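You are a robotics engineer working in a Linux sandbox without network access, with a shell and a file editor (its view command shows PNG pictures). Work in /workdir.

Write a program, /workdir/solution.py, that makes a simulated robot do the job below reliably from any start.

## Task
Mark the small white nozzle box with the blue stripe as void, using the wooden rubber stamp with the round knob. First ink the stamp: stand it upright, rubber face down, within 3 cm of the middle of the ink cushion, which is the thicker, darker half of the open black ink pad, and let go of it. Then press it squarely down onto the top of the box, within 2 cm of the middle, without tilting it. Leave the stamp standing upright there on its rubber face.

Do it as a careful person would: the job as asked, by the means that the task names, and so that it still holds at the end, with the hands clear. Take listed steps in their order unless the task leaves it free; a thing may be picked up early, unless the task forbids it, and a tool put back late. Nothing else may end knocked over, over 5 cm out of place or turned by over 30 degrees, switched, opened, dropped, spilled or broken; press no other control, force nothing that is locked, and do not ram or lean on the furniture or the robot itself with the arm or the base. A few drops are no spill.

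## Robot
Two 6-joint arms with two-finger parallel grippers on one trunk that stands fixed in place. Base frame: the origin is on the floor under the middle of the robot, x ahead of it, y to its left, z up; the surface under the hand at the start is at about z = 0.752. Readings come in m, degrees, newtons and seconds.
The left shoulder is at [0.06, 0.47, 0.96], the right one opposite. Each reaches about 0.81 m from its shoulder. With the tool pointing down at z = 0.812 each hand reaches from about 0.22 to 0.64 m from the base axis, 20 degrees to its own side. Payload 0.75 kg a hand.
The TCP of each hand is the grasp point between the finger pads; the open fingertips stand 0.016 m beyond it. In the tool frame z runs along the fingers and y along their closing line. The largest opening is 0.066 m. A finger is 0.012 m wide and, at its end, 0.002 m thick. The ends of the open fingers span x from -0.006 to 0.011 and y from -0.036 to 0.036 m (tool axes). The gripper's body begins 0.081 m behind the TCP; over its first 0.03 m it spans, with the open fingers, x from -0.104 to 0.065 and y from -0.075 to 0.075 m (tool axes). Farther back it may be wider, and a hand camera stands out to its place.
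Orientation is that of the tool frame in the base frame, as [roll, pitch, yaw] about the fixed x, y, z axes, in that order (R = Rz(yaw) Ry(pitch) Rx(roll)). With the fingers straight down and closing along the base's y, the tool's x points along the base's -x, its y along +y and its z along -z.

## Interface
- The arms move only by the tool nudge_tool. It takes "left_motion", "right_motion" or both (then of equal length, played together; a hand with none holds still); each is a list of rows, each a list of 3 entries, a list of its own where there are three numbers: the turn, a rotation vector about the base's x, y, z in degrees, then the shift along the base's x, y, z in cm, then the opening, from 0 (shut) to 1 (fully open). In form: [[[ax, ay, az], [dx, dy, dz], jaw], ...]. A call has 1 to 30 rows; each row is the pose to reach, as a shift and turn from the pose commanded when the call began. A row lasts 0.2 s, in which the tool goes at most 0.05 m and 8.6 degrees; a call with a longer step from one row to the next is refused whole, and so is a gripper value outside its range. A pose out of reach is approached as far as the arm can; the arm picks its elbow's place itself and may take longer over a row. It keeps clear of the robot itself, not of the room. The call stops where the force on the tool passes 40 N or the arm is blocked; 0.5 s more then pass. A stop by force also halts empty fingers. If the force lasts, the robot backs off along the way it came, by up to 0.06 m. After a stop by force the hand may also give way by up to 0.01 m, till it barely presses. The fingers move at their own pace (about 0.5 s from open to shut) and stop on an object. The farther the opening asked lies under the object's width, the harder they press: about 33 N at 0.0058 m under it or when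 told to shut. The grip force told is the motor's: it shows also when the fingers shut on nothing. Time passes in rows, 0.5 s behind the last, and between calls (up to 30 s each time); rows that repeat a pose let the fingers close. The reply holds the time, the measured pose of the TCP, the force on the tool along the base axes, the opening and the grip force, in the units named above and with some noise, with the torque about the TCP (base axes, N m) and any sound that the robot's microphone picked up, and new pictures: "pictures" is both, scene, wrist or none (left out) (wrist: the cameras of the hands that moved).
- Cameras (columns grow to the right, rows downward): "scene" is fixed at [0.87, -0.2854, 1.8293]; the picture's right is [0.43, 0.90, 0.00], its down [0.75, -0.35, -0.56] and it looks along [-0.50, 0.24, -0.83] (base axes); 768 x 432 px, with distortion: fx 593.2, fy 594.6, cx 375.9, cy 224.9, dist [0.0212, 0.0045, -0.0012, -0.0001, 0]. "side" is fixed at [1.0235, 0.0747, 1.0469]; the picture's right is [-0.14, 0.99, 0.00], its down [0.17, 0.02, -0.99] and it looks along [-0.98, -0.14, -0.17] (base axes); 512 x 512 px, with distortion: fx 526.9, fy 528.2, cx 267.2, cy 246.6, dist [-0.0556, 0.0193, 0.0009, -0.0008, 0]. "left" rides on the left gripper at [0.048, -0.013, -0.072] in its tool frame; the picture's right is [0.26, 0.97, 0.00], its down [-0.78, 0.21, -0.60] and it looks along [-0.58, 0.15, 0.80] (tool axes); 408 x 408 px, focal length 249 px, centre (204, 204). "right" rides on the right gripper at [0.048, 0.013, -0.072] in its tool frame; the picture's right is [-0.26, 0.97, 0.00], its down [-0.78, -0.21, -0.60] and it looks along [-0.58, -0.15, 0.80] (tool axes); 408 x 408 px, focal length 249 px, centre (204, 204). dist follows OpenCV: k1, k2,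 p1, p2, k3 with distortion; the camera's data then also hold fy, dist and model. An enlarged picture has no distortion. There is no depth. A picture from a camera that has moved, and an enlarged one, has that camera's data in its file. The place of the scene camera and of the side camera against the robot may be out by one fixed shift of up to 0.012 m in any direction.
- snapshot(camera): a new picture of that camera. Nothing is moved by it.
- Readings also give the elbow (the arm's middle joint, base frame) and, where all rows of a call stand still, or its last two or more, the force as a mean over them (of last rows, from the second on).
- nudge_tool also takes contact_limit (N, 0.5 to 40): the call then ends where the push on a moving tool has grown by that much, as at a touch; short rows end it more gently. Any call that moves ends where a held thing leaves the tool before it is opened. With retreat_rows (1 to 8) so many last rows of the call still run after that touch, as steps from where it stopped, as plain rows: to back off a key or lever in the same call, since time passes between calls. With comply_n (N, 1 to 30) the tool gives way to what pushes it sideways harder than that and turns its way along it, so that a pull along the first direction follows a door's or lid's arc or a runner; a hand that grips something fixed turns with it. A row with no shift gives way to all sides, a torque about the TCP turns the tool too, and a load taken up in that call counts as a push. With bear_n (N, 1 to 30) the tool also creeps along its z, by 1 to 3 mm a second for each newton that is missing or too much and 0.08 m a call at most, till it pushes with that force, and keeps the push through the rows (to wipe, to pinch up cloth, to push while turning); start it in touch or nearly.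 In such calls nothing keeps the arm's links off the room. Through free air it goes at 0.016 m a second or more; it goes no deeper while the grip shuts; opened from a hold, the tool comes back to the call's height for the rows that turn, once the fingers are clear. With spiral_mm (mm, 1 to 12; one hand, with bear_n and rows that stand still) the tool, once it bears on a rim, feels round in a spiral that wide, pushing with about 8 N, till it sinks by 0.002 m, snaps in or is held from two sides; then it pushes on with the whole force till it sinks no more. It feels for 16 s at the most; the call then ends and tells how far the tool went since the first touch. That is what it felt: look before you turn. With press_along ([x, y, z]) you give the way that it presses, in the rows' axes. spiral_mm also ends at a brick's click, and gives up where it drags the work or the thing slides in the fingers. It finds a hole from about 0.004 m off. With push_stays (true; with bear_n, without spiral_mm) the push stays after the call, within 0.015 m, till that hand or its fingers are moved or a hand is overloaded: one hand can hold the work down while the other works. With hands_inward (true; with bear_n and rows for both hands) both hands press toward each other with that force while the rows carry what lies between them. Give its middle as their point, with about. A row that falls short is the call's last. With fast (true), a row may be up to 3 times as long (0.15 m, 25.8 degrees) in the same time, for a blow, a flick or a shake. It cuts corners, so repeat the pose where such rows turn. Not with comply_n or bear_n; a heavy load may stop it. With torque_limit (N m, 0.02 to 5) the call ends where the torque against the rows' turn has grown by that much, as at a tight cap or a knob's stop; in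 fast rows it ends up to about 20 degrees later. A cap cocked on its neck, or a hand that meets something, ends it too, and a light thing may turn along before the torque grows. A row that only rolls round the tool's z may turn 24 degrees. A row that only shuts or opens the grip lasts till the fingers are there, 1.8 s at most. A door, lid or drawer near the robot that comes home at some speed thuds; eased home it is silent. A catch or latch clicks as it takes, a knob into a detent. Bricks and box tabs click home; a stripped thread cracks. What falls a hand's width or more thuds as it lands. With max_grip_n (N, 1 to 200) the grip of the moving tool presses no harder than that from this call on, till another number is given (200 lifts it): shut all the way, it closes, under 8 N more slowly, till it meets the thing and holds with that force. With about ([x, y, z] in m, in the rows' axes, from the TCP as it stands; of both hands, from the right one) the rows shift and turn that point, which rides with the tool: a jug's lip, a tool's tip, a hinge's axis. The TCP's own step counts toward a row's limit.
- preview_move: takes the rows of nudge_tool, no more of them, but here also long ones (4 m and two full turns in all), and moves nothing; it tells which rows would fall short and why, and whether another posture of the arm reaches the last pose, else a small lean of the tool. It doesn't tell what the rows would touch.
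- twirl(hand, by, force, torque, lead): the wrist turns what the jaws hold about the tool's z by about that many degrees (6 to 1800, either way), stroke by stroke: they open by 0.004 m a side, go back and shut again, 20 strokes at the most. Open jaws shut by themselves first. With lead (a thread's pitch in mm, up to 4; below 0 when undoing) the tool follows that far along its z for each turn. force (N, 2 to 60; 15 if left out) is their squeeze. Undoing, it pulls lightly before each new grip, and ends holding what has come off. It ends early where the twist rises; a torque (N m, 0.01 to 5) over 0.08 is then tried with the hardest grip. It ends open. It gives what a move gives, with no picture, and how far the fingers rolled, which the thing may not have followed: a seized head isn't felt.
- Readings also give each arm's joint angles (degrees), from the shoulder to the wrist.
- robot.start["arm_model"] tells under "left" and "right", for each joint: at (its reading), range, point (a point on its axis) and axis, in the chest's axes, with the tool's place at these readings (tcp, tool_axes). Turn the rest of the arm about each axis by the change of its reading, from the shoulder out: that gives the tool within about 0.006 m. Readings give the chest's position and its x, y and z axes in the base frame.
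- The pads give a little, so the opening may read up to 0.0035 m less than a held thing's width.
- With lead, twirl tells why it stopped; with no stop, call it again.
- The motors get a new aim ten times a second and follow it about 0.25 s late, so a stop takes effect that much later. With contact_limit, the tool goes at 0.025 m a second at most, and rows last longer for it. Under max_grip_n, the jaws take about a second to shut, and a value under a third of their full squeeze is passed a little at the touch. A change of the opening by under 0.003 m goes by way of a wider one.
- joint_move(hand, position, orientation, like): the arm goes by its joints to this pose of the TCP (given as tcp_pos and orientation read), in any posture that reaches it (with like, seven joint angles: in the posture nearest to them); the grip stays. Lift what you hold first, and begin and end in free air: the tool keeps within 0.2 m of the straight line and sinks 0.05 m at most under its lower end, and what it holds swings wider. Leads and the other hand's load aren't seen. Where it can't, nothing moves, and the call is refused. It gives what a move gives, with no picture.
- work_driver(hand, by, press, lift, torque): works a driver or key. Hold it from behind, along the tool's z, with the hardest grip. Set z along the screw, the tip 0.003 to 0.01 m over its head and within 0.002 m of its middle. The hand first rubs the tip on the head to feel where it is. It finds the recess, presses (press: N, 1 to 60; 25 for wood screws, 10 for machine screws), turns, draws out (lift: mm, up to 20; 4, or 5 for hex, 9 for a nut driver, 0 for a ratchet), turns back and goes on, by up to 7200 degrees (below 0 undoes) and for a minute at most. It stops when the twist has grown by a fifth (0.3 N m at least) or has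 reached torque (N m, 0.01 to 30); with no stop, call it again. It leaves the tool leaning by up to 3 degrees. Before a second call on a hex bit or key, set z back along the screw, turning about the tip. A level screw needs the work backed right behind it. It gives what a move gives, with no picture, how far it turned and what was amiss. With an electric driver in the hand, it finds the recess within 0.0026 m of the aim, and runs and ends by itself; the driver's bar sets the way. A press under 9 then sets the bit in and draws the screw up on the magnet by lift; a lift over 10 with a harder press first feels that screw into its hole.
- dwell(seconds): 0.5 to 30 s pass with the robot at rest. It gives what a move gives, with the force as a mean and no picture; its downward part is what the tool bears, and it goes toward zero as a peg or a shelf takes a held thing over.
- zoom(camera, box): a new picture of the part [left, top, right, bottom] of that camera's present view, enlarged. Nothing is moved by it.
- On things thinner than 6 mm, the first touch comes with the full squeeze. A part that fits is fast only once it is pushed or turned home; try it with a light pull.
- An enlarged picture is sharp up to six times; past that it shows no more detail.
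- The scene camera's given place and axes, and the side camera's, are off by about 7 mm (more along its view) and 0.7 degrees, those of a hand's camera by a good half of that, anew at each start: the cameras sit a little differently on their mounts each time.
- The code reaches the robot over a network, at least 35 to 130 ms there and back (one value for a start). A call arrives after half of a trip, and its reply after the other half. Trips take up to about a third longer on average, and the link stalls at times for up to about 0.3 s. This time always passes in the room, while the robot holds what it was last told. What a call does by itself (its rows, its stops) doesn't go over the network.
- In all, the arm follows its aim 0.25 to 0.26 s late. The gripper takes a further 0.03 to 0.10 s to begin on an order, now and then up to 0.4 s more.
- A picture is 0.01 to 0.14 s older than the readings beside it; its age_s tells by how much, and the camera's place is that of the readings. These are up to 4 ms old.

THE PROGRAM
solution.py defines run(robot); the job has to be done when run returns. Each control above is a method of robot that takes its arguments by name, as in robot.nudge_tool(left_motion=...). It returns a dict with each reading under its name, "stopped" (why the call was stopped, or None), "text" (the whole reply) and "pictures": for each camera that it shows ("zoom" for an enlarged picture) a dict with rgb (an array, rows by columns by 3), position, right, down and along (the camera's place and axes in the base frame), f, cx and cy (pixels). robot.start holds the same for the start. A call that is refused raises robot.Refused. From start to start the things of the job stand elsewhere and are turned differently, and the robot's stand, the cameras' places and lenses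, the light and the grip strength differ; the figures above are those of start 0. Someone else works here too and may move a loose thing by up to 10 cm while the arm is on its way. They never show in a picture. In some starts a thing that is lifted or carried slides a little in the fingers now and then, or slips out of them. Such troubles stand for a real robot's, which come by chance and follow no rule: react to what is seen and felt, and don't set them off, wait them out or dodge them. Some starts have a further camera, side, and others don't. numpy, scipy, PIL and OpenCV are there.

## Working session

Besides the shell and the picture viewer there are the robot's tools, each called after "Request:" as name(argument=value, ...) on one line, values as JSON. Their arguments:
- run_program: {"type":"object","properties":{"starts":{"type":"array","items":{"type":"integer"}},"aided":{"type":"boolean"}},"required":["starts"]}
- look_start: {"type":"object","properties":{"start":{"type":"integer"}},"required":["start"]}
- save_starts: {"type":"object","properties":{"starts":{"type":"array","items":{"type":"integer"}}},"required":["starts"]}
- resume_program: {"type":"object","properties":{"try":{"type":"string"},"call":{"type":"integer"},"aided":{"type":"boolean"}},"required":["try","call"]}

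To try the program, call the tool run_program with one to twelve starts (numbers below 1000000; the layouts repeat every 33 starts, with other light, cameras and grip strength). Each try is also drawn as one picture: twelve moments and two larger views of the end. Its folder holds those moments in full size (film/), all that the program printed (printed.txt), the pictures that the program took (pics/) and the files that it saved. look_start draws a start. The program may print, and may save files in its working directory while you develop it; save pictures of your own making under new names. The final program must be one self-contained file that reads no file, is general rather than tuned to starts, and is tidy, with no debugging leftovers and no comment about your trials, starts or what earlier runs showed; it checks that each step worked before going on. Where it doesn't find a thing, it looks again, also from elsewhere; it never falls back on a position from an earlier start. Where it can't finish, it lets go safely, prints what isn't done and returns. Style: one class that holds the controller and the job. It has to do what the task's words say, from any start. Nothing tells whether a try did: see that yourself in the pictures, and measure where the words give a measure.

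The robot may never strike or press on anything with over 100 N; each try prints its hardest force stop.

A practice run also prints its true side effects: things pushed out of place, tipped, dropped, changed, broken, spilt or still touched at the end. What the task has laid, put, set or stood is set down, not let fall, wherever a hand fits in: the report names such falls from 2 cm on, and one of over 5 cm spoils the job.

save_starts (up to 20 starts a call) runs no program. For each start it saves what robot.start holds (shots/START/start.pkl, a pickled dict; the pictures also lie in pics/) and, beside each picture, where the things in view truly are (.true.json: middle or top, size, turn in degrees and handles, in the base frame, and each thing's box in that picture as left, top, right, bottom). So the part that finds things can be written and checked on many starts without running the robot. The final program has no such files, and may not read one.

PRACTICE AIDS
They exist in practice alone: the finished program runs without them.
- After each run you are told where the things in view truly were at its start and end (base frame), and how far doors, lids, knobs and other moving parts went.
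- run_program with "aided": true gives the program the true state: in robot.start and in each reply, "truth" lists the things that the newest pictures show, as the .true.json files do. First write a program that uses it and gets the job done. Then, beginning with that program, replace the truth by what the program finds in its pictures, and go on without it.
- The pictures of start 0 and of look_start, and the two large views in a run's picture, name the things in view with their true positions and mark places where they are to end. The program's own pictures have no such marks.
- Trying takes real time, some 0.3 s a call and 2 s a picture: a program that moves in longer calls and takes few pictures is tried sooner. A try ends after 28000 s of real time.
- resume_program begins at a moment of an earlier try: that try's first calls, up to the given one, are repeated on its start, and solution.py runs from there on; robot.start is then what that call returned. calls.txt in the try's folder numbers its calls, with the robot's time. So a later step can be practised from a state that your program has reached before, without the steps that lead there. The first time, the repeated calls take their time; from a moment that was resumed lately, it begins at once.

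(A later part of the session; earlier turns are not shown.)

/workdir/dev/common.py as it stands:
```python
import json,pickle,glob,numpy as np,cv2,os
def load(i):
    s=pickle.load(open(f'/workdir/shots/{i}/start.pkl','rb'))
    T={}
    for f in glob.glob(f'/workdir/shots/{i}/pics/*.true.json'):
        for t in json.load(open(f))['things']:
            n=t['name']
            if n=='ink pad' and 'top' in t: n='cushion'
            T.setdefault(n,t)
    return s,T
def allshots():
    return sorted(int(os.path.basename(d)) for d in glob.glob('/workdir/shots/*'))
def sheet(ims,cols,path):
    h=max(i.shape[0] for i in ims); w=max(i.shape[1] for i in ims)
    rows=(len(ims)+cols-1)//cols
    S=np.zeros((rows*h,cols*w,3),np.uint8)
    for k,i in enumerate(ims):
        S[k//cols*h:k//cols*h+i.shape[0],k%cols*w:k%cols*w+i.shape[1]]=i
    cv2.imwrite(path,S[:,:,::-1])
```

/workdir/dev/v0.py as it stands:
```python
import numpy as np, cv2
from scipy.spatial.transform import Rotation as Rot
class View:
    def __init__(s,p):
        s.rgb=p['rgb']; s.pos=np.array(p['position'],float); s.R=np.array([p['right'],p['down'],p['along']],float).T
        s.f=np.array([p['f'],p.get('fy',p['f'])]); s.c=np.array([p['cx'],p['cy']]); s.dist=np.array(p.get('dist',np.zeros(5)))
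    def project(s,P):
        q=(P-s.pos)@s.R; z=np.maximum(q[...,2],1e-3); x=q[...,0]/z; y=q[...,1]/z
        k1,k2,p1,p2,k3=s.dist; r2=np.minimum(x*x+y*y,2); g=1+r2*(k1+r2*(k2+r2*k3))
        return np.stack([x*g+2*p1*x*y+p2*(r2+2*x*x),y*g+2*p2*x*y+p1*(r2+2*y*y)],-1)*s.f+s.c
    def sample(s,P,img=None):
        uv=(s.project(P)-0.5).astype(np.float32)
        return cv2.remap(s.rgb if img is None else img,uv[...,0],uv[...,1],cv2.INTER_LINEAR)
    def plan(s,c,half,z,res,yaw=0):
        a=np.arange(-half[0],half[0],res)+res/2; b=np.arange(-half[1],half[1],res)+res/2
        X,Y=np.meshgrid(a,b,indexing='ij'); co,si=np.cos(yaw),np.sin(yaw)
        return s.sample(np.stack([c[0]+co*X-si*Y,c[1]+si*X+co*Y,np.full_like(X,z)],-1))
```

View /workdir/dev/s1.png

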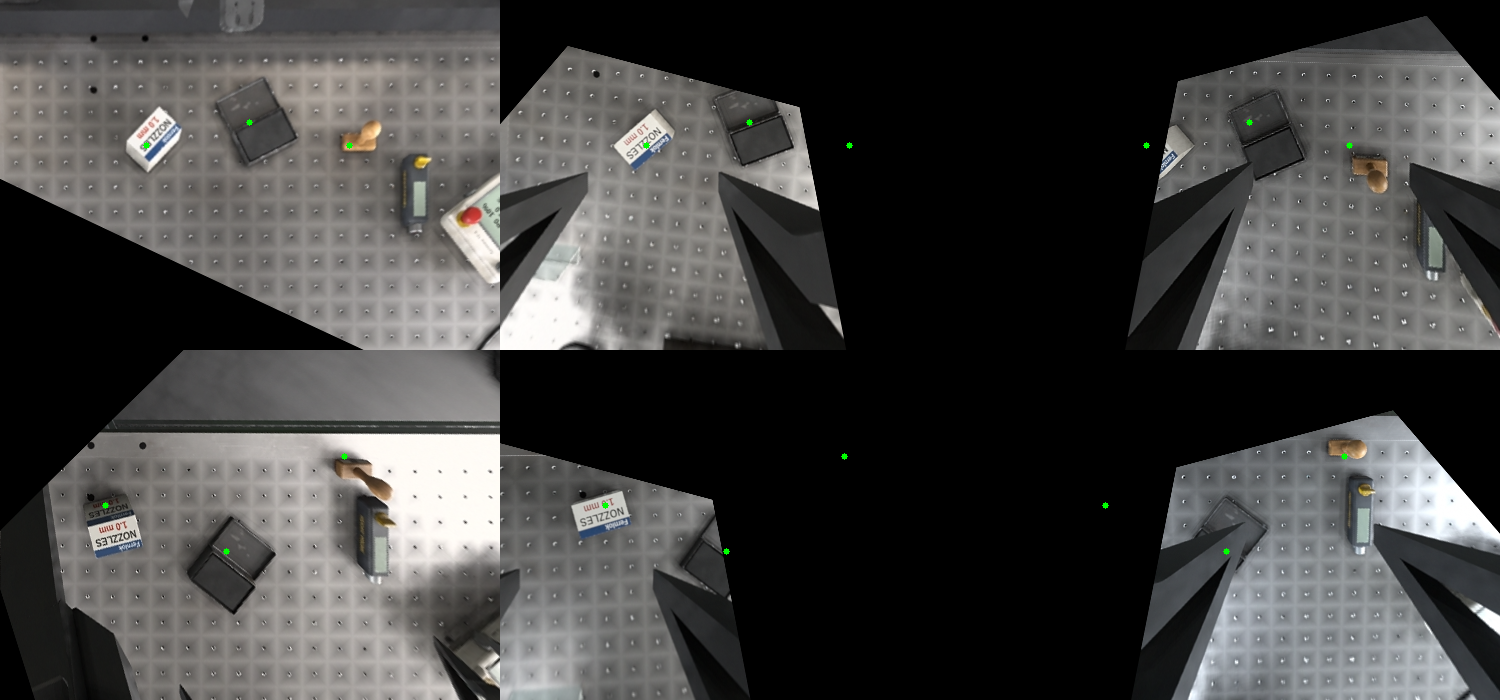

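```bash
cd /workdir/dev; cat > g0.py <<'E'
from v0 import *
from scipy.optimize import least_squares
TZ=0.752; PITCH=0.05
def holes(v):
    h=v.pos[2]-TZ; res=0.001
    reach=min(2.4*h,0.55)
    fw=v.R[:2,2]
    c=v.pos[:2]+fw*min(h,0.35)*1.0
    a=np.arange(-reach,reach,res)
    X,Y=np.meshgrid(c[0]+a,c[1]+a,indexing='ij')
    P=np.stack([X,Y,np.full_like(X,TZ)],-1)
    g=cv2.cvtColor(v.rgb,cv2.COLOR_RGB2GRAY)
    im=v.sample(P,np.maximum(g,1))
    ok=cv2.erode((im>0).astype(np.uint8),np.ones((15,15),np.uint8))>0
    bg=cv2.medianBlur(im,21).astype(np.float32)
    e=np.abs(im-bg)/(bg+30)
    inner=cv2.GaussianBlur(e,(0,0),2.5)
    yy,xx=np.mgrid[-13:14,-13:14]; rr=np.hypot(xx,yy); ring=((rr>8.5)&(rr<13)).astype(np.float32)
    outer=cv2.filter2D(e,-1,ring/ring.sum())
    s=inner-2.5*outer
    pk=(inner==cv2.dilate(inner,np.ones((15,15),np.uint8)))&(s>0.03)&ok
    pk&=np.hypot(X-v.pos[0],Y-v.pos[1])<3*h
    out=[]
    for i,j in zip(*np.nonzero(pk)):
        if min(i,j)<7 or max(i,j)>len(a)-8: continue
        w=e[i-6:i+7,j-6:j+7]; w=np.clip(w/inner[i,j],0,1)**2
        out.append((w[...,None]*P[i-6:i+7,j-6:j+7]).sum((0,1))/w.sum())
    return np.array(out).reshape(-1,3)
def fit(v,H,span=9):
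    d=H-v.pos; d/=np.linalg.norm(d,axis=1)[:,None]; h=v.pos[2]-TZ
    o=np.argsort(d[:,2]); d=d[o]
    near=d[:40]
    t=np.radians(np.arange(-span,span+.1,1.5))
    W=np.stack(np.meshgrid(t,t,t,indexing='ij'),-1).reshape(-1,3)
    q=np.einsum('kij,nj->kni',Rot.from_rotvec(W).as_matrix(),near)
    flat=q[...,:2]/-q[...,2:]
    wt=near[:,2]**2
    cands=[]
    for dz in (-0.016,-0.008,0,0.008,0.016):
        S=(np.exp(2j*np.pi/PITCH*(h+dz)*flat)*wt[:,None]).sum(1)/wt.sum()
        sc=np.abs(S).sum(1)-0.002*np.degrees(np.linalg.norm(W,axis=1))-2*abs(dz)
        k=sc.argmax(); cands.append((sc[k],np.r_[W[k],dz,np.angle(S[k])*PITCH/2/np.pi]))
    cands.sort(key=lambda c:-c[0])
    def res(x):
        q=Rot.from_rotvec(x[:3]).apply(d); p=q[:,:2]/-q[:,2:]*(h+x[3])-x[4:]
        r=(p+PITCH/2)%PITCH-PITCH/2
        return r*(-d[:,2:])/(0.0005+0.002*h)
    best=None
    for sc,x in cands[:2]:
        for fs in (3,1):
            x=least_squares(lambda x:np.r_[res(x).ravel(),x[:3]/0.07,x[3]/0.008],x,loss='cauchy',f_scale=fs,x_scale=[.02,.02,.02,.005,.005,.005]).x
        r=np.linalg.norm(res(x),axis=1); n=(r<1.5).sum()
        if best is None or n>best[0]: best=(n,x,np.median(r[r<1.5]) if n else 9,sc)
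    return best
if __name__=='__main__':
    from common import *
    import time
    for i in range(20):
        s,T=load(i); o=''
        for c in ('left','right','scene','side'):
            v=View(s['pictures'][c]); t0=time.time(); H=holes(v)
            if len(H)<6: o+=f'{c} few {len(H)} | '; continue
            n,x,m,sc=fit(v,H,9 if c in('left','right') else 3)
            o+=f"{c[:2]} {n}/{len(H)} {np.degrees(x[:3]).round(1)} dz{x[3]*1000:.0f} o{((v.pos[:2]+x[4:])%PITCH*1000).round()} | "
        print(i,o)
    L=pickle.load(open('../runs/002_start0/log.pkl','rb'))
    for t,r in L:
        if 'left' in r.get('pictures',{}):
            v=View(r['pictures']['left']); t0=time.time(); H=holes(v); n,x,m,sc=fit(v,H)
            print(t,n,len(H),np.degrees(x[:3]).round(1),(x[3]*1000).round(1),((v.pos[:2]+x[4:])%PITCH*1000).round(1),round(m,2),round(sc,2),round(time.time()-t0,2))
E
python3 g0.py
```

```text
0 le 126/190 [-5.2  1.9  1.6] dz2 o[37. 21.] | ri 91/178 [-2.3 -2.7  5.2] dz1 o[27. 16.] | sc 132/165 [-0.5 -0.  -0. ] dz1 o[24. 22.] | si 80/103 [0.2 0.4 0.2] dz-10 o[22. 23.] | 
1 le 122/160 [ 2.   0.1 -1.1] dz-8 o[14. 14.] | ri 85/153 [-3.4 -1.   0.3] dz-6 o[22. 19.] | sc 108/190 [ 0.5  0.8 -0.2] dz-14 o[23. 25.] | si 54/93 [ 0.1  0.2 -0.2] dz-8 o[21. 25.] | 
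2 le 82/154 [ 0.5 -1.9 -2.3] dz1 o[27. 23.] | ri 59/96 [-0.4  0.9  1.5] dz-1 o[19. 20.] | sc 98/133 [0.1 0.4 0.5] dz-17 o[29.  8.] | si 41/73 [-0.5  0.3 -0.5] dz-6 o[25. 20.] | 
3 le 105/164 [ 5.  -1.9 -3.7] dz-5 o[22. 14.] | ri 73/132 [ 1.6  2.1 -1.9] dz3 o[23. 19.] | sc 87/138 [ 0.5  0.8 -0. ] dz-4 o[24. 21.] | si 35/53 [-0.   1.   0.1] dz-20 o[17. 21.] | 
4 le 118/197 [ 1.3 -3.5  0.2] dz-2 o[26. 26.] | ri 84/132 [ 2.1  0.8 -1.3] dz-2 o[28. 21.] | sc 45/78 [0.  0.3 0.2] dz-3 o[31. 26.] | si 82/116 [ 0.1  0.4 -0.1] dz-9 o[22. 18.] | 
5 le 116/159 [-2.2  3.   1. ] dz4 o[28. 14.] | ri 8/151 [4.2 6.8 4.3] dz30 o[23.  5.] | sc 50/94 [ 0.2  0.7 -0. ] dz-6 o[15. 20.] | si 40/76 [0.  0.1 0. ] dz-4 o[29. 22.] | 
6 le 7/130 [ 3.1 -6.8  1.8] dz27 o[30.  9.] | ri 8/189 [-8.5  9.8 -2.4] dz38 o[10. 25.] | sc 77/102 [-0.7 -0.3 -0.2] dz-18 o[27. 23.] | si 12/13 [ 0.  -0.4 -0.2] dz-0 o[24. 24.] | 
7 le 6/163 [10.  -4.8 -0.6] dz-2 o[42.  6.] | ri 81/165 [-2.5  0.2 -2.2] dz-6 o[22. 17.] | sc 69/121 [0.7 0.4 0.2] dz-2 o[24. 18.] | si 90/125 [-0.3 -0.2  0.6] dz-8 o[22. 24.] | 
8 le 124/223 [ 0.1 -1.6  2.3] dz-2 o[24. 21.] | ri 89/155 [2.2 1.1 2.3] dz4 o[29. 20.] | sc 128/223 [-0.3  0.4  0.4] dz-13 o[18.  6.] | si 84/114 [ 0.3  0.2 -0. ] dz-8 o[25. 25.] | 
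9 le 105/153 [1.2 1.1 1.8] dz-5 o[19. 15.] | ri 14/128 [-8.8  4.3  2.8] dz19 o[ 1. 16.] | sc 88/127 [-0.1  0.1  0.1] dz-11 o[24. 19.] | si 18/40 [ 0.7 -0.6  0.1] dz2 o[34. 23.] | 
10 le 5/170 [ 6.2 -8.5  0.6] dz9 o[15.  9.] | ri 44/137 [-6.7 -3.   0.2] dz-2 o[24. 10.] | sc 123/172 [-0.4 -0.5 -0. ] dz-10 o[25. 18.] | si 28/59 [-0.4 -0.4  0.4] dz-4 o[26. 16.] | 
11 le 126/181 [0.7 2.9 0.1] dz2 o[17. 13.] | ri 93/194 [-3.5 -3.  -0. ] dz-0 o[28. 13.] | sc 54/81 [ 0.3  0.1 -0.2] dz-7 o[21. 18.] | si 40/74 [0.  0.5 0.1] dz-9 o[19. 22.] | 
12 le 53/116 [-2.8  0.4  1.9] dz1 o[25. 23.] | ri 73/135 [-1.7  0.5  0.4] dz-8 o[18. 18.] | sc 72/149 [ 0.4 -0.9  0.4] dz-1 o[32. 15.] | si 53/73 [-0.3 -0.1 -0.4] dz-9 o[27. 12.] | 
13 le 108/226 [ 1.3 -0.7  0.7] dz-2 o[24. 19.] | ri 15/78 [-1.5 -0.3  0.7] dz4 o[16.  9.] | sc 60/126 [-0.2  0.2  0.5] dz2 o[24. 17.] | si 115/162 [-0.5  0.4  0.3] dz-12 o[25. 21.] | 
14 le 99/149 [-0.9  1.9 -2.1] dz5 o[21. 19.] | ri 69/127 [-0.2  1.2  4.5] dz2 o[26. 25.] | sc 65/92 [ 0.3 -0.1  0.3] dz-12 o[26. 20.] | si 89/134 [-0.4 -0.1 -0.1] dz-8 o[22. 18.] | 
15 le 105/174 [-4.  -0.6 -0.6] dz7 o[34. 22.] | ri 67/144 [-0.8 -0.6  3. ] dz-3 o[27. 22.] | sc 71/88 [-0.1 -0.8  0.5] dz-10 o[25. 22.] | si 86/124 [ 0.1 -0.1  0.1] dz-10 o[26. 15.] | 
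16 le 129/186 [-3.6  1.9 -2.1] dz-5 o[23. 12.] | ri 74/139 [-3.  -2.8  1.6] dz-1 o[22. 13.] | sc 70/171 [-0.3 -0.4 -0.2] dz-9 o[33. 16.] | si 77/121 [-0.3  0.1  0.2] dz-5 o[20. 20.] | 
17 le 106/180 [ 0.7 -3.  -2. ] dz0 o[31. 21.] | ri 82/161 [-0.1 -1.   0.7] dz-5 o[25. 21.] | sc 98/152 [0.7 0.6 0.5] dz-9 o[25. 26.] | si 9/46 [-1.1  4.4  1.6] dz0 o[46. 46.] | 
18 le 112/162 [-2.   1.9  1.9] dz-7 o[20. 17.] | ri 92/166 [ 1.1 -1.8 -0.3] dz-5 o[24. 12.] | sc 107/191 [-0.3  0.1  0.3] dz-26 o[28. 10.] | si 93/125 [ 0.  -0.3 -0. ] dz-6 o[20. 18.] | 
19 le 119/175 [-2.6 -1.7 -1.5] dz-2 o[25. 28.] | ri 79/128 [ 0.4 -0.2  0.4] dz-2 o[29. 19.] | sc 75/143 [ 0.1 -0.1 -0.2] dz-6 o[29. 23.] | si 43/79 [-0.1  0.2  0.3] dz-10 o[24. 13.] | 
above2 103 164 [-5.3 -0.2  3.1] -1.0 [33.7 21.8] 0.33 1.27 0.68
above2 72 119 [-5.  -0.4  3.7] -1.4 [33.3 22.5] 0.32 1.17 0.59
above2 56 93 [-4.9 -0.5  4.1] -1.3 [32.7 22.9] 0.34 1.05 0.52
at 29 54 [-4.7 -0.7  4.5] -1.2 [32.  23.3] 0.22 0.89 0.36
at 28 50 [-4.7 -0.7  4.5] -1.0 [32.2 22.9] 0.25 1.02 0.35
shut 19 39 [-4.6 -0.7  4.4] -1.0 [32.  23.2] 0.22 0.93 0.33
lift 40 71 [-4.9 -0.5  4.1] -0.9 [32.9 23. ] 0.3 0.96 0.48
over 31 69 [-5.2  1.4  2.9] 4.0 [33.1 23.1] 0.22 0.61 0.56
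open 25 51 [-5.1  1.2  3.4] 4.0 [32.9 25. ] 0.2 0.65 0.39
up 54 95 [-5.2  1.4  2.8] 4.2 [33.8 23.3] 0.25 0.74 0.6
```

```bash
cd /workdir
cat > solution.py <<'E'
import numpy as np, pickle, os
from scipy.spatial.transform import Rotation as Rot
L1,L2,L3=0.3058,0.300,0.1997
SH={'left':np.array([0.06,0.47,0.96]),'right':np.array([0.06,-0.47,0.96])}
def wrap(a): return (a+np.pi)%(2*np.pi)-np.pi
def pose(p,R):
    T=np.eye(4);T[:3,:3]=R;T[:3,3]=p;return T
def rz(a): return Rot.from_euler('z',a).as_matrix()
def tool(p,a,l): return pose(p,Rot.from_euler('ZY',[a,np.pi-l]).as_matrix())
def sh(T,v):
    T=T.copy();T[:3,3]+=v;return T
def strain(h,T):
    w=T[:3,3]-L3*T[:3,2]-SH[h]; D=np.linalg.norm(w)
    if D>0.58 or D<0.2: return 1e3
    phi=np.arctan2(w[1],w[0]); b=np.arccos(w[2]/D)
    a1=b-np.arccos((L1**2+D*D-L2**2)/(2*L1*D)); a2=b+np.arccos((L2**2+D*D-L1**2)/(2*L2*D))
    j=np.degrees(Rot.from_matrix(Rot.from_euler('ZY',[phi,a2]).as_matrix().T@T[:3,:3]).as_euler('ZYZ'))
    if np.degrees(a1)>78 or abs(j[0])>70 or not 15<j[1]<115 or abs(j[2])>140: return 1e3
    return max(0,D-0.54)*200+abs(j[0])/10+(j[2]/50)**2
class Job:
    def __init__(s,robot):
        s.robot=robot;s.r=robot.start;s.log=[('start',robot.start,robot.start)];s.T={};s.jaw={'left':1,'right':1};s.tr(robot.start)
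    def tr(s,r):
        for t in r.get('truth',[]): s.T['cushion' if 'top' in t and t['name']=='ink pad' else t['name']]=t
    def rec(s,tag,r,h=None):
        if 'left_tcp_pos' in r: s.r=r
        s.tr(r); s.log.append((tag,r,{k:v for k,v in s.r.items() if k not in('pictures','text','truth')}))
        if h:
            st=s.T['rubber stamp']
            print(tag,r['time_s'],r['stopped'],r[h+'_tcp_pos'],r[h+'_orientation'],r.get(h+'_mean force'),r[h+'_gripper_width'],'|',st['centre'],st['yaw'],st['tilt'],[l for l in r['text'].split('\n') if not l.startswith(('left','right','time','chest'))],flush=True)
        return r
    def read(s,h): return pose(s.r[h+'_tcp_pos'],Rot.from_euler('xyz',s.r[h+'_orientation'],degrees=True).as_matrix())
    def rows(s,h,A,B,step):
        def head(T):
            w=T[:3,3]-L3*T[:3,2]-SH[h]; phi=np.arctan2(w[1],w[0]); return phi+wrap(np.arctan2(-T[0,1],T[1,1])-phi)
        a,b=head(A),head(B); Ra=rz(-a)@A[:3,:3]; w=Rot.from_matrix(rz(-b)@B[:3,:3]@Ra.T).as_rotvec()
        n=int(np.clip(np.ceil(1.5*max(np.linalg.norm(B[:3,3]-A[:3,3])/step,(abs(b-a)+np.linalg.norm(w))/0.13)),1,28))
        out=[]
        for k in range(1,n+1):
            u=k/n; u=0.5*u+0.25*(1-np.cos(np.pi*u)); R=rz(a+u*(b-a))@Rot.from_rotvec(u*w).as_matrix()@Ra
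            d=u*(B[:3,3]-A[:3,3]); d[:2]+=L3*(R[:2,2]-A[:2,2]-u*(B[:2,2]-A[:2,2]))
            out.append([Rot.from_matrix(R@A[:3,:3].T).as_rotvec(degrees=True).tolist(),(100*d).tolist(),s.jaw[h]])
        return out
    def move(s,h,T,tag,pics='none',tries=1,step=0.035):
        for i in range(tries):
            rows=s.rows(h,s.read(h),T,step)
            s.rec(tag,s.robot.nudge_tool(**{h+'_motion':rows+[rows[-1]]*2},pictures=pics if i==tries-1 else 'none'),h)
    def grip(s,h,j,tag):
        s.jaw[h]=j; s.rec(tag,s.robot.nudge_tool(**{h+'_motion':[[[0,0,0],[0,0,0],j]]*3},pictures='wrist'),h)
    def snap(s,tag):
        for c in ('scene','side'):
            if c in s.robot.start['pictures']: s.rec(tag,s.robot.snapshot(camera=c))
    def plan(s,p1,y1,p2,y2,tol):
        best=(1e3,None)
        for lean in np.radians([0,10,20,28,35,42,50]):
          for h in SH:
            for a in np.radians(np.arange(-180,180,10)):
                A=tool(p1,a,lean); c=max(strain(h,A),strain(h,sh(A,[0,0,0.06])))+np.degrees(lean)*0.6+ (abs(np.sin(a))*20 if p1[0]<0.25 else 0)
                if c>=best[0]: continue
                for k in (0,np.pi):
                  for m in np.radians(np.arange(-tol,tol+1,10)):
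                    B=tool(p2,a+y2-y1+k+m,lean); cc=c+strain(h,B)+abs(np.degrees(m))*0.3+abs(wrap(y2-y1+k+m))*2+(abs(np.sin(a+y2-y1+m))*20 if p2[0]<0.25 else 0)
                    if cc<best[0] and strain(h,sh(B,[0,0,0.05]))<1e3: best=(cc,h,a,lean,wrap(y2-y1+k+m))
        return best
    def knob(s):
        st=s.T['rubber stamp']; return np.array(st['handles'][0])+[0,0,-0.002]
    def top(s,n):
        t=s.T[n]; return np.array(t['top']) if n=='cushion' else np.array(t['centre'])+[0,0,0.025]
    def transfer(s,n):
        b=s.plan(s.knob(),np.radians(s.T['rubber stamp']['yaw']),s.top(n)+[0,0,0.059],np.radians(s.T[n]['yaw']),20 if n=='cushion' else 90)
        print('PLAN',b)
        if b[1] is None: return False
        _,h,a,lean,dy=b; o='left' if h=='right' else 'right'; sg=1 if o=='left' else -1
        P=tool([0.30,0.42*sg,1.05],-sg*0.7,0)
        if np.linalg.norm(s.read(o)[:3,3]-P[:3,3])>0.05: s.move(o,P,'park','wrist')
        B=tool(s.top(n)+[0,0,0.059],a+dy,lean)
        s.move(h,sh(B,-0.13*B[:3,2]),'view '+n,'wrist')
        for d in (0.10,0.035,0):
            A=tool(s.knob(),a,lean)
            s.move(h,sh(A,-d*A[:3,2]),'approach%g'%d,'wrist',2)
        if n=='cushion':
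            r=s.robot.preview_move(**{h+'_motion':[[[0,0,0],[0,0,5],1],[[0,0,0],[-12,0,0],1],[[0,0,0],[50,0,5],1]]}); print(r)
        s.grip(h,0,'shut')
        A=s.read(h); U=A.copy(); U[2,3]=0.752+0.059+0.08
        s.move(h,U,'lift','wrist',step=0.02)
        B=tool(s.top(n)+[0,0,0.059],a+dy,lean); H=B.copy(); H[2,3]=U[2,3]
        for side in (1,-1):
            V=sh(H,side*0.08*H[:3,1]-rz(a+dy)[:,0]*0.12*np.sin(lean))
            if strain(h,V)<1e3 and V[0,3]>0.25:
                s.move(h,V,'aside '+n,'wrist',step=0.025); break
        B=tool(s.top(n)+[0,0,0.059],a+dy,lean); H=B.copy(); H[2,3]=U[2,3]
        s.move(h,H,'hover '+n,'wrist',2,step=0.025); s.snap('hover '+n)
        if s.r[h+'_gripper_width']<0.015:
            s.grip(h,1,'lost'); s.move(h,sh(H,-0.1*H[:3,2]),'lostup','wrist'); s.snap('lost'); return False
        s.move(h,sh(B,[0,0,0.012]),'low '+n,'wrist',2,step=0.02)
        z=s.read(h)[2,3]; lag=0
        for i in range(14):
            s.rec('down',s.robot.nudge_tool(**{h+'_motion':[[[0,0,0],[0,0,-0.4],0]]*3}),h)
            z-=0.004; lag=s.read(h)[2,3]-z
            if lag>0.014: break
        s.rec('pressed '+n,s.robot.nudge_tool(**{h+'_motion':[[[0,0,0],[0,0,0],0]]*2},pictures='wrist'),h)
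        s.rec('ease',s.robot.nudge_tool(**{h+'_motion':[[[0,0,0],[0,0,lag*100],0]]*3}),h)
        s.grip(h,1,'open '+n)
        s.move(h,sh(B,-0.06*B[:3,2]),'back '+n); s.move(h,sh(B,-0.13*B[:3,2]),'after '+n,'wrist'); s.snap('after '+n)
        return True
def run(robot):
    j=Job(robot)
    try:
        j.transfer('cushion') and j.transfer('nozzle box')
    finally:
        pickle.dump(j.log,open('log.pkl','wb'))
E
cp solution.py dev/aided1.py; df -h /workdir | tail -1
```

```text
/dev/vda        252G  1.5G   80G   2% /
```

Request:
run_program(starts=[1,18], aided=true)

```text
start 1: the program ran to its end; ended at 92 s after 63 calls; force stops 0; side effects: none; picture: runs/003_start1/film.png
truly, at the start (base frame, m): rubber stamp middle [0.214, -0.033, 0.791], turned -90.0 degrees; ink pad top [0.425, -0.206, 0.766], turned -3.0 degrees; nozzle box middle [0.417, -0.338, 0.777], turned -162.0 degrees; probe switch middle [0.363, 0.17, 0.789], turned to -0.0 degrees (shut 0.0, open 60.0); laser height probe middle [0.418, 0.17, 0.767], turned 0.0 degrees; ink pad middle [0.427, -0.17, 0.76], turned -3.0 degrees; pendant stop button middle [0.56, 0.321, 0.836], slid to 0.0 (shut 0.0, open 0.006); pendant enabling button middle [0.505, 0.345, 0.796], slid to -0.0 (shut 0.0, open 0.003)
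truly, at the end (base frame, m): rubber stamp middle [0.418, -0.338, 0.841], turned 18.0 degrees; ink pad top [0.426, -0.206, 0.766], turned -3.0 degrees; nozzle box middle [0.418, -0.338, 0.777], turned -162.0 degrees; ink pad middle [0.427, -0.17, 0.76], turned -3.0 degrees; CLEAR key middle [0.436, 0.501, 0.812], slid to -0.0 (shut 0.0, open 0.002); GAS key middle [0.453, 0.479, 0.812], slid to -0.0 (shut 0.0, open 0.002); HOLD key middle [0.471, 0.456, 0.812], slid to -0.0 (shut 0.0, open 0.002); HOME key middle [0.459, 0.519, 0.812], slid to -0.0 (shut 0.0, open 0.002); RUN key middle [0.488, 0.434, 0.812], slid to -0.0 (shut 0.0, open 0.002); DEL key middle [0.476, 0.497, 0.812], slid to -0.0 (shut 0.0, open 0.002); REC key middle [0.494, 0.474, 0.812], slid to -0.0 (shut 0.0, open 0.002); SPEED key middle [0.511, 0.452, 0.812], slid to -0.0 (shut 0.0, open 0.002); Z plus key middle [0.481, 0.537, 0.812], slid to -0.0 (shut 0.0, open 0.002); Y plus key middle [0.499, 0.515, 0.812], slid to -0.0 (shut 0.0, open 0.002); clear spatter guard middle [0.667, -0.45, 0.787], turned -90.0 degrees; X plus key middle [0.517, 0.492, 0.812], slid to -0.0 (shut 0.0, open 0.002)
truly, parts that move: probe switch turns from 0 (shut) to 60 (open) degrees: -0 at the start, -0 to -0 on the way, -0 at the end; pendant stop button slides from 0 (shut) to 6 (open) mm: 0 at the start, 0 to 0 on the way, 0 at the end; pendant enabling button slides from 0 (shut) to 3 (open) mm: -0 at the start, -0 to -0 on the way, -0 at the end; CLEAR key slides from 0 (shut) to 2 (open) mm: -0 at the start, -0 to -0 on the way, -0 at the end; GAS key slides from 0 (shut) to 2 (open) mm: -0 at the start, -0 to -0 on the way, -0 at the end; HOLD key slides from 0 (shut) to 2 (open) mm: -0 at the start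, -0 to -0 on the way, -0 at the end; HOME key slides from 0 (shut) to 2 (open) mm: -0 at the start, -0 to -0 on the way, -0 at the end; RUN key slides from 0 (shut) to 2 (open) mm: -0 at the start, -0 to -0 on the way, -0 at the end
26, -0.21, 0.805] -6.0 1 []
lift 67.5 None [0.4213, -0.2138, 0.8702] [-179.4, -2.5, -160.3] [-0.44, 0.0, -9.28] 0.0266 | [0.421, -0.215, 0.851] -6.0 2 []
aside nozzle box 69.7 None [0.3654, -0.2756, 0.9008] [178.9, 0.6, -137.0] [12.44, 8.97, -2.28] 0.0266 | [0.366, -0.278, 0.882] 17.0 2 []
hover nozzle box 71.7 None [0.4136, -0.3386, 0.8999] [179.6, 1.5, -137.0] [-12.54, -4.17, -0.24] 0.0266 | [0.413, -0.34, 0.882] 17.0 1 []
hover nozzle box 72.8 None [0.4186, -0.3396, 0.891] [-179.8, 0.0, -137.0] [-12.73, -5.6, -1.27] 0.0266 | [0.418, -0.342, 0.873] 17.0 1 []
low nozzle box 74.3 None [0.4214, -0.3365, 0.8765] [-179.6, 0.4, -137.0] [2.4, 0.06, 5.4] 0.0266 | [0.421, -0.338, 0.859] 17.0 1 []
low nozzle box 75.5 None [0.4177, -0.3369, 0.8733] [180.0, 0.1, -136.9] [1.61, 0.79, 4.95] 0.0266 | [0.418, -0.339, 0.855] 17.0 2 []
down 76.7 None [0.416, -0.3375, 0.8693] [179.9, -0.1, -136.9] [1.96, 1.16, 5.5] 0.0266 | [0.415, -0.339, 0.851] 17.0 2 []
down 77.9 None [0.4165, -0.3374, 0.8652] [179.9, -0.1, -136.9] [1.72, 0.98, 5.81] 0.0266 | [0.416, -0.339, 0.847] 17.0 2 []
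down 79.0 None [0.4161, -0.3374, 0.8612] [179.9, -0.1, -136.9] [2.02, 0.91, 5.54] 0.0266 | [0.416, -0.339, 0.843] 18.0 2 []
down 80.2 None [0.4169, -0.3371, 0.8594] [180.0, 0.1, -136.9] [-0.47, -0.1, 9.64] 0.0266 | [0.417, -0.339, 0.841] 18.0 2 []
down 81.4 None [0.4178, -0.3367, 0.8589] [-179.9, 0.5, -136.9] [-0.14, -0.12, 14.83] 0.0266 | [0.417, -0.338, 0.841] 18.0 1 []
down 82.6 None [0.419, -0.3368, 0.8582] [-179.7, 0.9, -136.9] [-0.67, -0.52, 21.64] 0.0266 | [0.419, -0.338, 0.84] 18.0 1 []
down 83.7 None [0.4205, -0.3361, 0.8577] [-179.6, 1.3, -136.9] [-0.98, 0.14, 26.76] 0.0266 | [0.42, -0.337, 0.84] 18.0 0 []
down 84.9 None [0.4215, -0.3356, 0.8573] [-179.4, 1.7, -136.9] [-1.62, -0.29, 32.65] 0.0265 | [0.421, -0.337, 0.84] 18.0 0 []
pressed nozzle box 85.9 None [0.4222, -0.3355, 0.8575] [-179.3, 1.9, -136.9] [-1.97, -0.42, 30.98] 0.0265 | [0.422, -0.337, 0.84] 18.0 0 []
ease 87.0 None [0.418, -0.337, 0.8582] [-179.8, 0.6, -136.8] [-2.28, -0.54, 6.56] 0.0265 | [0.418, -0.338, 0.841] 18.0 1 []
open nozzle box 88.4 None [0.4166, -0.3369, 0.8572] [179.8, 0.4, -136.8] [0.47, 0.86, 5.03] 0.0661 | [0.418, -0.338, 0.841] 18.0 0 []
back nozzle box 90.0 None [0.4125, -0.3397, 0.9045] [178.9, -2.2, -136.7] [0.02, 0.94, -8.49] 0.0661 | [0.418, -0.338, 0.841] 18.0 0 []
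after nozzle box 91.8 None [0.421, -0.3376, 0.9902] [-179.7, -0.2, -137.3] [1.33, -0.35, -8.13] 0.0661 | [0.418, -0.338, 0.841] 18.0 0 []

start 18: the program ran to its end; ended at 93 s after 60 calls; force stops 0; side effects: none; picture: runs/003_start18/film.png
truly, at the start (base frame, m): rubber stamp middle [0.399, 0.079, 0.791], turned -90.0 degrees; ink pad top [0.615, -0.041, 0.766], turned 143.0 degrees; nozzle box middle [0.417, -0.201, 0.777], turned -149.0 degrees; probe switch middle [0.575, 0.22, 0.789], turned to -0.0 degrees (shut 0.0, open 60.0); pendant stop button middle [0.561, 0.371, 0.836], slid to 0.0 (shut 0.0, open 0.006); pendant enabling button middle [0.505, 0.395, 0.796], slid to -0.0 (shut 0.0, open 0.003); ink pad middle [0.593, -0.07, 0.76], turned 143.0 degrees; laser height probe middle [0.631, 0.22, 0.767], turned 0.0 degrees; clear spatter guard middle [0.667, -0.4, 0.787], turned -90.0 degrees; RUN key middle [0.489, 0.484, 0.812], slid to -0.0 (shut 0.0, open 0.002); HOLD key middle [0.471, 0.506, 0.812], slid to -0.0 (shut 0.0, open 0.002)
truly, at the end (base frame, m): rubber stamp middle [0.419, -0.198, 0.841], turned 32.0 degrees; ink pad top [0.615, -0.041, 0.766], turned 143.0 degrees; nozzle box middle [0.417, -0.201, 0.777], turned -149.0 degrees; GAS key middle [0.453, 0.529, 0.812], slid to -0.0 (shut 0.0, open 0.002); CLEAR key middle [0.436, 0.551, 0.812], slid to -0.0 (shut 0.0, open 0.002); HOLD key middle [0.471, 0.506, 0.812], slid to -0.0 (shut 0.0, open 0.002); RUN key middle [0.489, 0.484, 0.812], slid to -0.0 (shut 0.0, open 0.002); ink pad middle [0.593, -0.07, 0.76], turned 143.0 degrees; DEL key middle [0.476, 0.547, 0.812], slid to -0.0 (shut 0.0, open 0.002); HOME key middle [0.459, 0.569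, 0.812], slid to -0.0 (shut 0.0, open 0.002); REC key middle [0.494, 0.524, 0.812], slid to -0.0 (shut 0.0, open 0.002); pendant enabling button middle [0.505, 0.395, 0.796], slid to -0.0 (shut 0.0, open 0.003); SPEED key middle [0.511, 0.502, 0.812], slid to -0.0 (shut 0.0, open 0.002); pendant stop button middle [0.561, 0.371, 0.836], slid to 0.0 (shut 0.0, open 0.006); Y plus key middle [0.499, 0.564, 0.812], slid to -0.0 (shut 0.0, open 0.002); Z plus key middle [0.482, 0.587, 0.812], slid to -0.0 (shut 0.0, open 0.002)
truly, parts that move: probe switch turns from 0 (shut) to 60 (open) degrees: -0 at the start, -0 to -0 on the way, -0 at the end; pendant stop button slides from 0 (shut) to 6 (open) mm: 0 at the start, 0 to 0 on the way, 0 at the end; pendant enabling button slides from 0 (shut) to 3 (open) mm: -0 at the start, -0 to -0 on the way, -0 at the end; RUN key slides from 0 (shut) to 2 (open) mm: -0 at the start, -0 to -0 on the way, -0 at the end; HOLD key slides from 0 (shut) to 2 (open) mm: -0 at the start, -0 to -0 on the way, -0 at the end; GAS key slides from 0 (shut) to 2 (open) mm: -0 at the start, -0 to -0 on the way, -0 at the end; CLEAR key slides from 0 (shut) to 2 (open) mm: -0 at the start, -0 to -0 on the way, -0 at the end; DEL key slides from 0 (shut) to 2 (open) mm: -0 at the start, -0 to -0 on the way, -0 at the end
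31, 0.805] -52.0 0 []
approach0 62.9 None [0.616, -0.0313, 0.8253] [179.7, 42.0, -140.1] [-24.26, -19.01, 2.75] 0.0659 | [0.616, -0.031, 0.805] -52.0 0 []
approach0 64.1 None [0.6162, -0.0312, 0.8254] [179.7, 42.0, -140.1] [-24.71, -19.13, 3.3] 0.0659 | [0.616, -0.031, 0.805] -52.0 0 []
shut 65.7 None [0.617, -0.0313, 0.8255] [180.0, 42.1, -140.0] [-16.06, -12.85, 3.42] 0.0285 | [0.613, -0.028, 0.805] -50.0 0 []
lift 67.7 None [0.6145, -0.033, 0.8545] [180.0, 39.2, -139.8] [-2.63, -2.3, -9.31] 0.028 | [0.61, -0.03, 0.834] -50.0 1 []
aside nozzle box 73.0 None [0.4001, -0.3074, 0.9226] [177.5, 46.6, -59.3] [17.22, 3.28, -5.62] 0.0279 | [0.398, -0.307, 0.894] 31.0 4 []
hover nozzle box 75.4 None [0.4118, -0.2041, 0.9016] [-179.0, 41.6, -55.9] [-15.42, -6.42, 1.37] 0.0279 | [0.412, -0.204, 0.874] 32.0 2 []
hover nozzle box 76.6 None [0.4166, -0.2011, 0.8905] [-179.9, 42.0, -56.9] [-15.34, -7.13, 1.94] 0.0279 | [0.417, -0.201, 0.863] 32.0 1 []
low nozzle box 78.1 None [0.42, -0.2002, 0.8761] [-179.4, 41.8, -56.6] [-1.13, -1.68, 4.31] 0.0279 | [0.42, -0.2, 0.849] 32.0 2 []
low nozzle box 79.3 None [0.4187, -0.2002, 0.8728] [-179.8, 42.0, -56.8] [3.34, 1.0, 5.0] 0.0279 | [0.419, -0.2, 0.845] 32.0 1 []
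down 80.5 None [0.4182, -0.2003, 0.8692] [-179.9, 42.1, -56.8] [3.89, 0.77, 5.46] 0.0279 | [0.418, -0.2, 0.842] 32.0 1 []
down 81.6 None [0.4183, -0.1998, 0.8689] [-179.9, 42.2, -57.0] [4.03, 0.03, 9.64] 0.0279 | [0.418, -0.2, 0.841] 32.0 1 []
down 82.8 None [0.4191, -0.1985, 0.8678] [-179.4, 42.4, -57.0] [4.27, 0.02, 12.1] 0.0278 | [0.419, -0.199, 0.841] 32.0 0 []
down 84.0 None [0.4197, -0.1979, 0.8674] [-178.9, 42.6, -56.7] [3.32, -2.22, 16.4] 0.0278 | [0.419, -0.198, 0.84] 32.0 0 []
down 85.2 None [0.4203, -0.1971, 0.8671] [-178.3, 42.8, -56.2] [0.75, -2.77, 20.11] 0.0277 | [0.42, -0.197, 0.84] 32.0 0 []
pressed nozzle box 86.1 None [0.4205, -0.1968, 0.867] [-178.2, 42.9, -56.2] [1.25, -2.28, 19.86] 0.0277 | [0.42, -0.197, 0.84] 32.0 0 []
ease 87.3 None [0.4199, -0.1971, 0.8672] [-178.5, 43.0, -56.3] [-2.86, -0.07, 5.64] 0.0277 | [0.419, -0.197, 0.841] 32.0 0 []
open nozzle box 89.1 None [0.4198, -0.1971, 0.8672] [-178.4, 43.0, -56.1] [4.06, 1.3, 0.47] 0.0659 | [0.419, -0.198, 0.841] 32.0 0 []
back nozzle box 90.7 None [0.4316, -0.2367, 0.8856] [175.6, 41.9, -59.8] [-1.01, 0.79, -9.3] 0.0659 | [0.419, -0.198, 0.841] 32.0 0 []
after nozzle box 92.4 None [0.4687, -0.2735, 0.9564] [179.8, 42.3, -57.1] [-1.62, 0.69, -9.03] 0.0659 | [0.419, -0.198, 0.841] 32.0 0 []
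```

```bash
cd /workdir/dev; grep -h -A0 "PLAN\|^{" ../runs/003_start1/printed.txt ../runs/003_start18/printed.txt | cut -c1-900; cat > show.py <<'E'
from common import *
import sys
def show(run,tags=None,cams=('left','right'),size=300,cols=5,out='s1.png'):
    L=pickle.load(open(f'/workdir/runs/{run}/log.pkl','rb')); ims=[]
    for k,e in enumerate(L):
        t,r=e[0],e[1]
        if tags and not any(t.startswith(x) for x in tags): continue
        for c in cams:
            if c in r.get('pictures',{}):
                im=r['pictures'][c]['rgb']; im=cv2.resize(im,(size,size*im.shape[0]//im.shape[1]),interpolation=cv2.INTER_AREA); cv2.putText(im,f'{k} {t}',(5,15),0,0.5,(255,255,0),1); ims.append(im)
    sheet(ims,cols,out)
if __name__=='__main__': show(sys.argv[1],sys.argv[2].split(',') if len(sys.argv)>2 else None)
E
python3 show.py 003_start18 view,approach,shut,aside,hover,low,after
```

```text
PLAN (np.float64(6.075299146362604), 'right', np.float64(0.0), np.float64(0.0), np.float64(1.5184364492350664))
--
{'stopped': None, 'text': "right hand would fall short: row 2, 3 (row 2: the arm would meet the robot's body; short by 0.1 m and 0.0 degrees; no clear posture reaches the last pose from here)", 'right hand would fall short': "row 2, 3 (row 2: the arm would meet the robot's body; short by 0.1 m and 0.0 degrees; no clear posture reaches the last pose from here)", 'truth': [{'name': 'rubber stamp', 'centre': [0.214, -0.033, 0.791], 'size': [0.062, 0.032, 0.078], 'yaw': -90.0, 'tilt': 0, 'foot_top_z': [0.752, 0.83], 'handles': [[0.214, -0.033, 0.813]]}, {'name': 'ink pad', 'top': [0.425, -0.206, 0.766], 'size': [0.096, 0.058], 'yaw': -3.0}, {'name': 'nozzle box', 'centre': [0.417, -0.338, 0.777], 'size': [0.09, 0.06, 0.05], 'yaw': -162.0, 'tilt': 0, 'foot_top_z': [0.752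, 0.802]}, {'name': 'probe switch', 'centre': [0.363, 0.17, 0.789], 'handles': [[0.363, 0.17, 0.795]], 'moves': 'turns', 'ax
--
PLAN (np.float64(1.1051330278521783), 'right', np.float64(0.3490658503988659), np.float64(0.0), np.float64(0.4014257279586957))
--
PLAN (np.float64(50.086781513082), 'right', np.float64(0.3490658503988659), np.float64(0.7330382858376184), np.float64(0.5759586531581284))
--
{'stopped': None, 'text': 'right hand would fall short: row 3 (row 3: joint 2 at its end (1 is at the shoulder); short by 0.388 m and 0.0 degrees; no clear posture reaches the last pose from here)', 'right hand would fall short': 'row 3 (row 3: joint 2 at its end (1 is at the shoulder); short by 0.388 m and 0.0 degrees; no clear posture reaches the last pose from here)', 'truth': [{'name': 'rubber stamp', 'centre': [0.399, 0.079, 0.791], 'size': [0.062, 0.032, 0.078], 'yaw': -90.0, 'tilt': 0, 'foot_top_z': [0.752, 0.83], 'handles': [[0.399, 0.079, 0.813]]}, {'name': 'ink pad', 'top': [0.615, -0.041, 0.766], 'size': [0.096, 0.058], 'yaw': 143.0}, {'name': 'nozzle box', 'centre': [0.417, -0.201, 0.777], 'size': [0.09, 0.06, 0.05], 'yaw': -149.0, 'tilt': 0, 'foot_top_z': [0.752, 0.802]}, {'name': 'probe switch', 'centre': [0.575, 0.22, 0.789], 'handles': [[0.575, 0.22, 0.795]], 'moves': 'tu
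--
PLAN (np.float64(46.60344845739695), 'right', np.float64(0.6981317007977318), np.float64(0.7330382858376184), np.float64(1.448623279155294))
```

View /workdir/dev/s1.png

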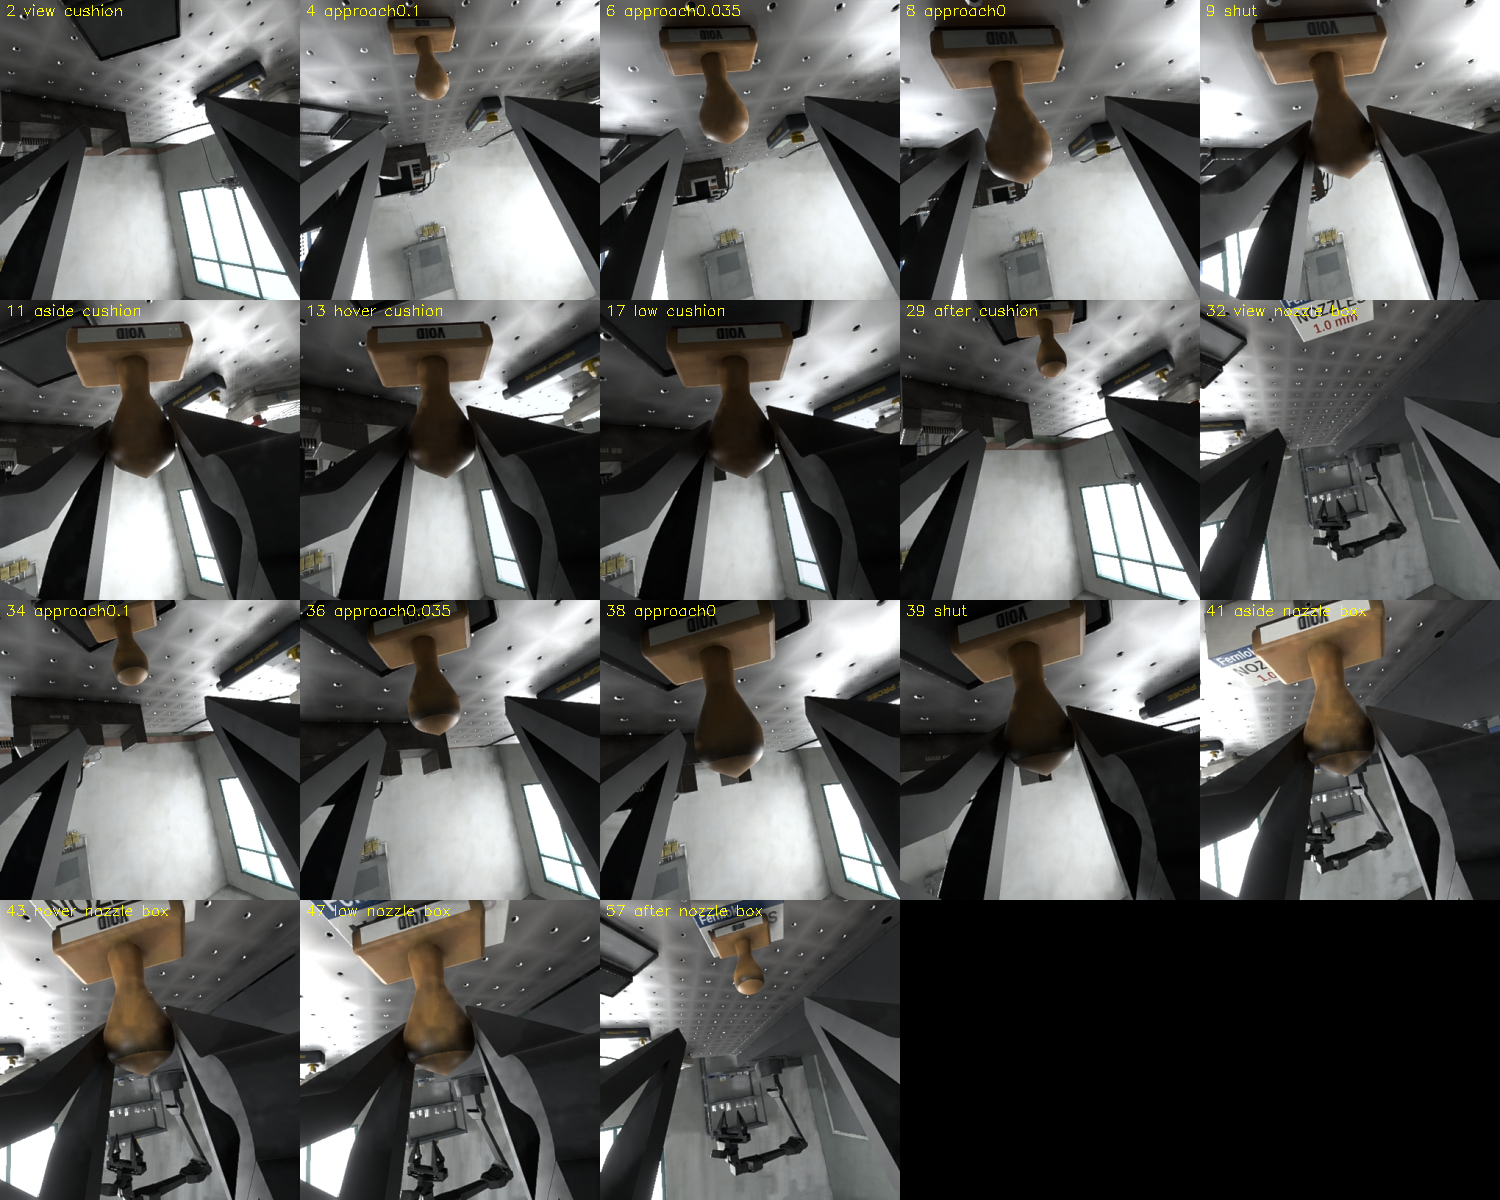

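```bash
cd /workdir; python3 - <<'E'
s=open('solution.py').read()
s=s.replace("def wrap(a)","_f=open('trace.txt','w')\n_p=print\ndef print(*a,**k): _p(*a,file=_f,flush=True)\ndef wrap(a)",1)
s=s.replace("""        if n=='cushion':
            r=s.robot.preview_move(**{h+'_motion':[[[0,0,0],[0,0,5],1],[[0,0,0],[-12,0,0],1],[[0,0,0],[50,0,5],1]]}); print(r)
""","""        if n=='cushion':
            r=s.robot.preview_move(**{h+'_motion':[[[0,0,0],[0,0,5],1]]}); print('PREVIEW',r['text'])
""")
s=s.replace("s.move(h,U,'lift','wrist',step=0.02)","s.move(h,U,'lift','wrist',2,step=0.02)").replace("lag>0.014","lag>0.008")
s=s.replace("    j=Job(robot)\n","    global _f\n    _f=open('trace.txt','w')\n    j=Job(robot)\n")
open('solution.py','w').write(s)
E
cp solution.py dev/aided1.py
```

```text
(no output)
```

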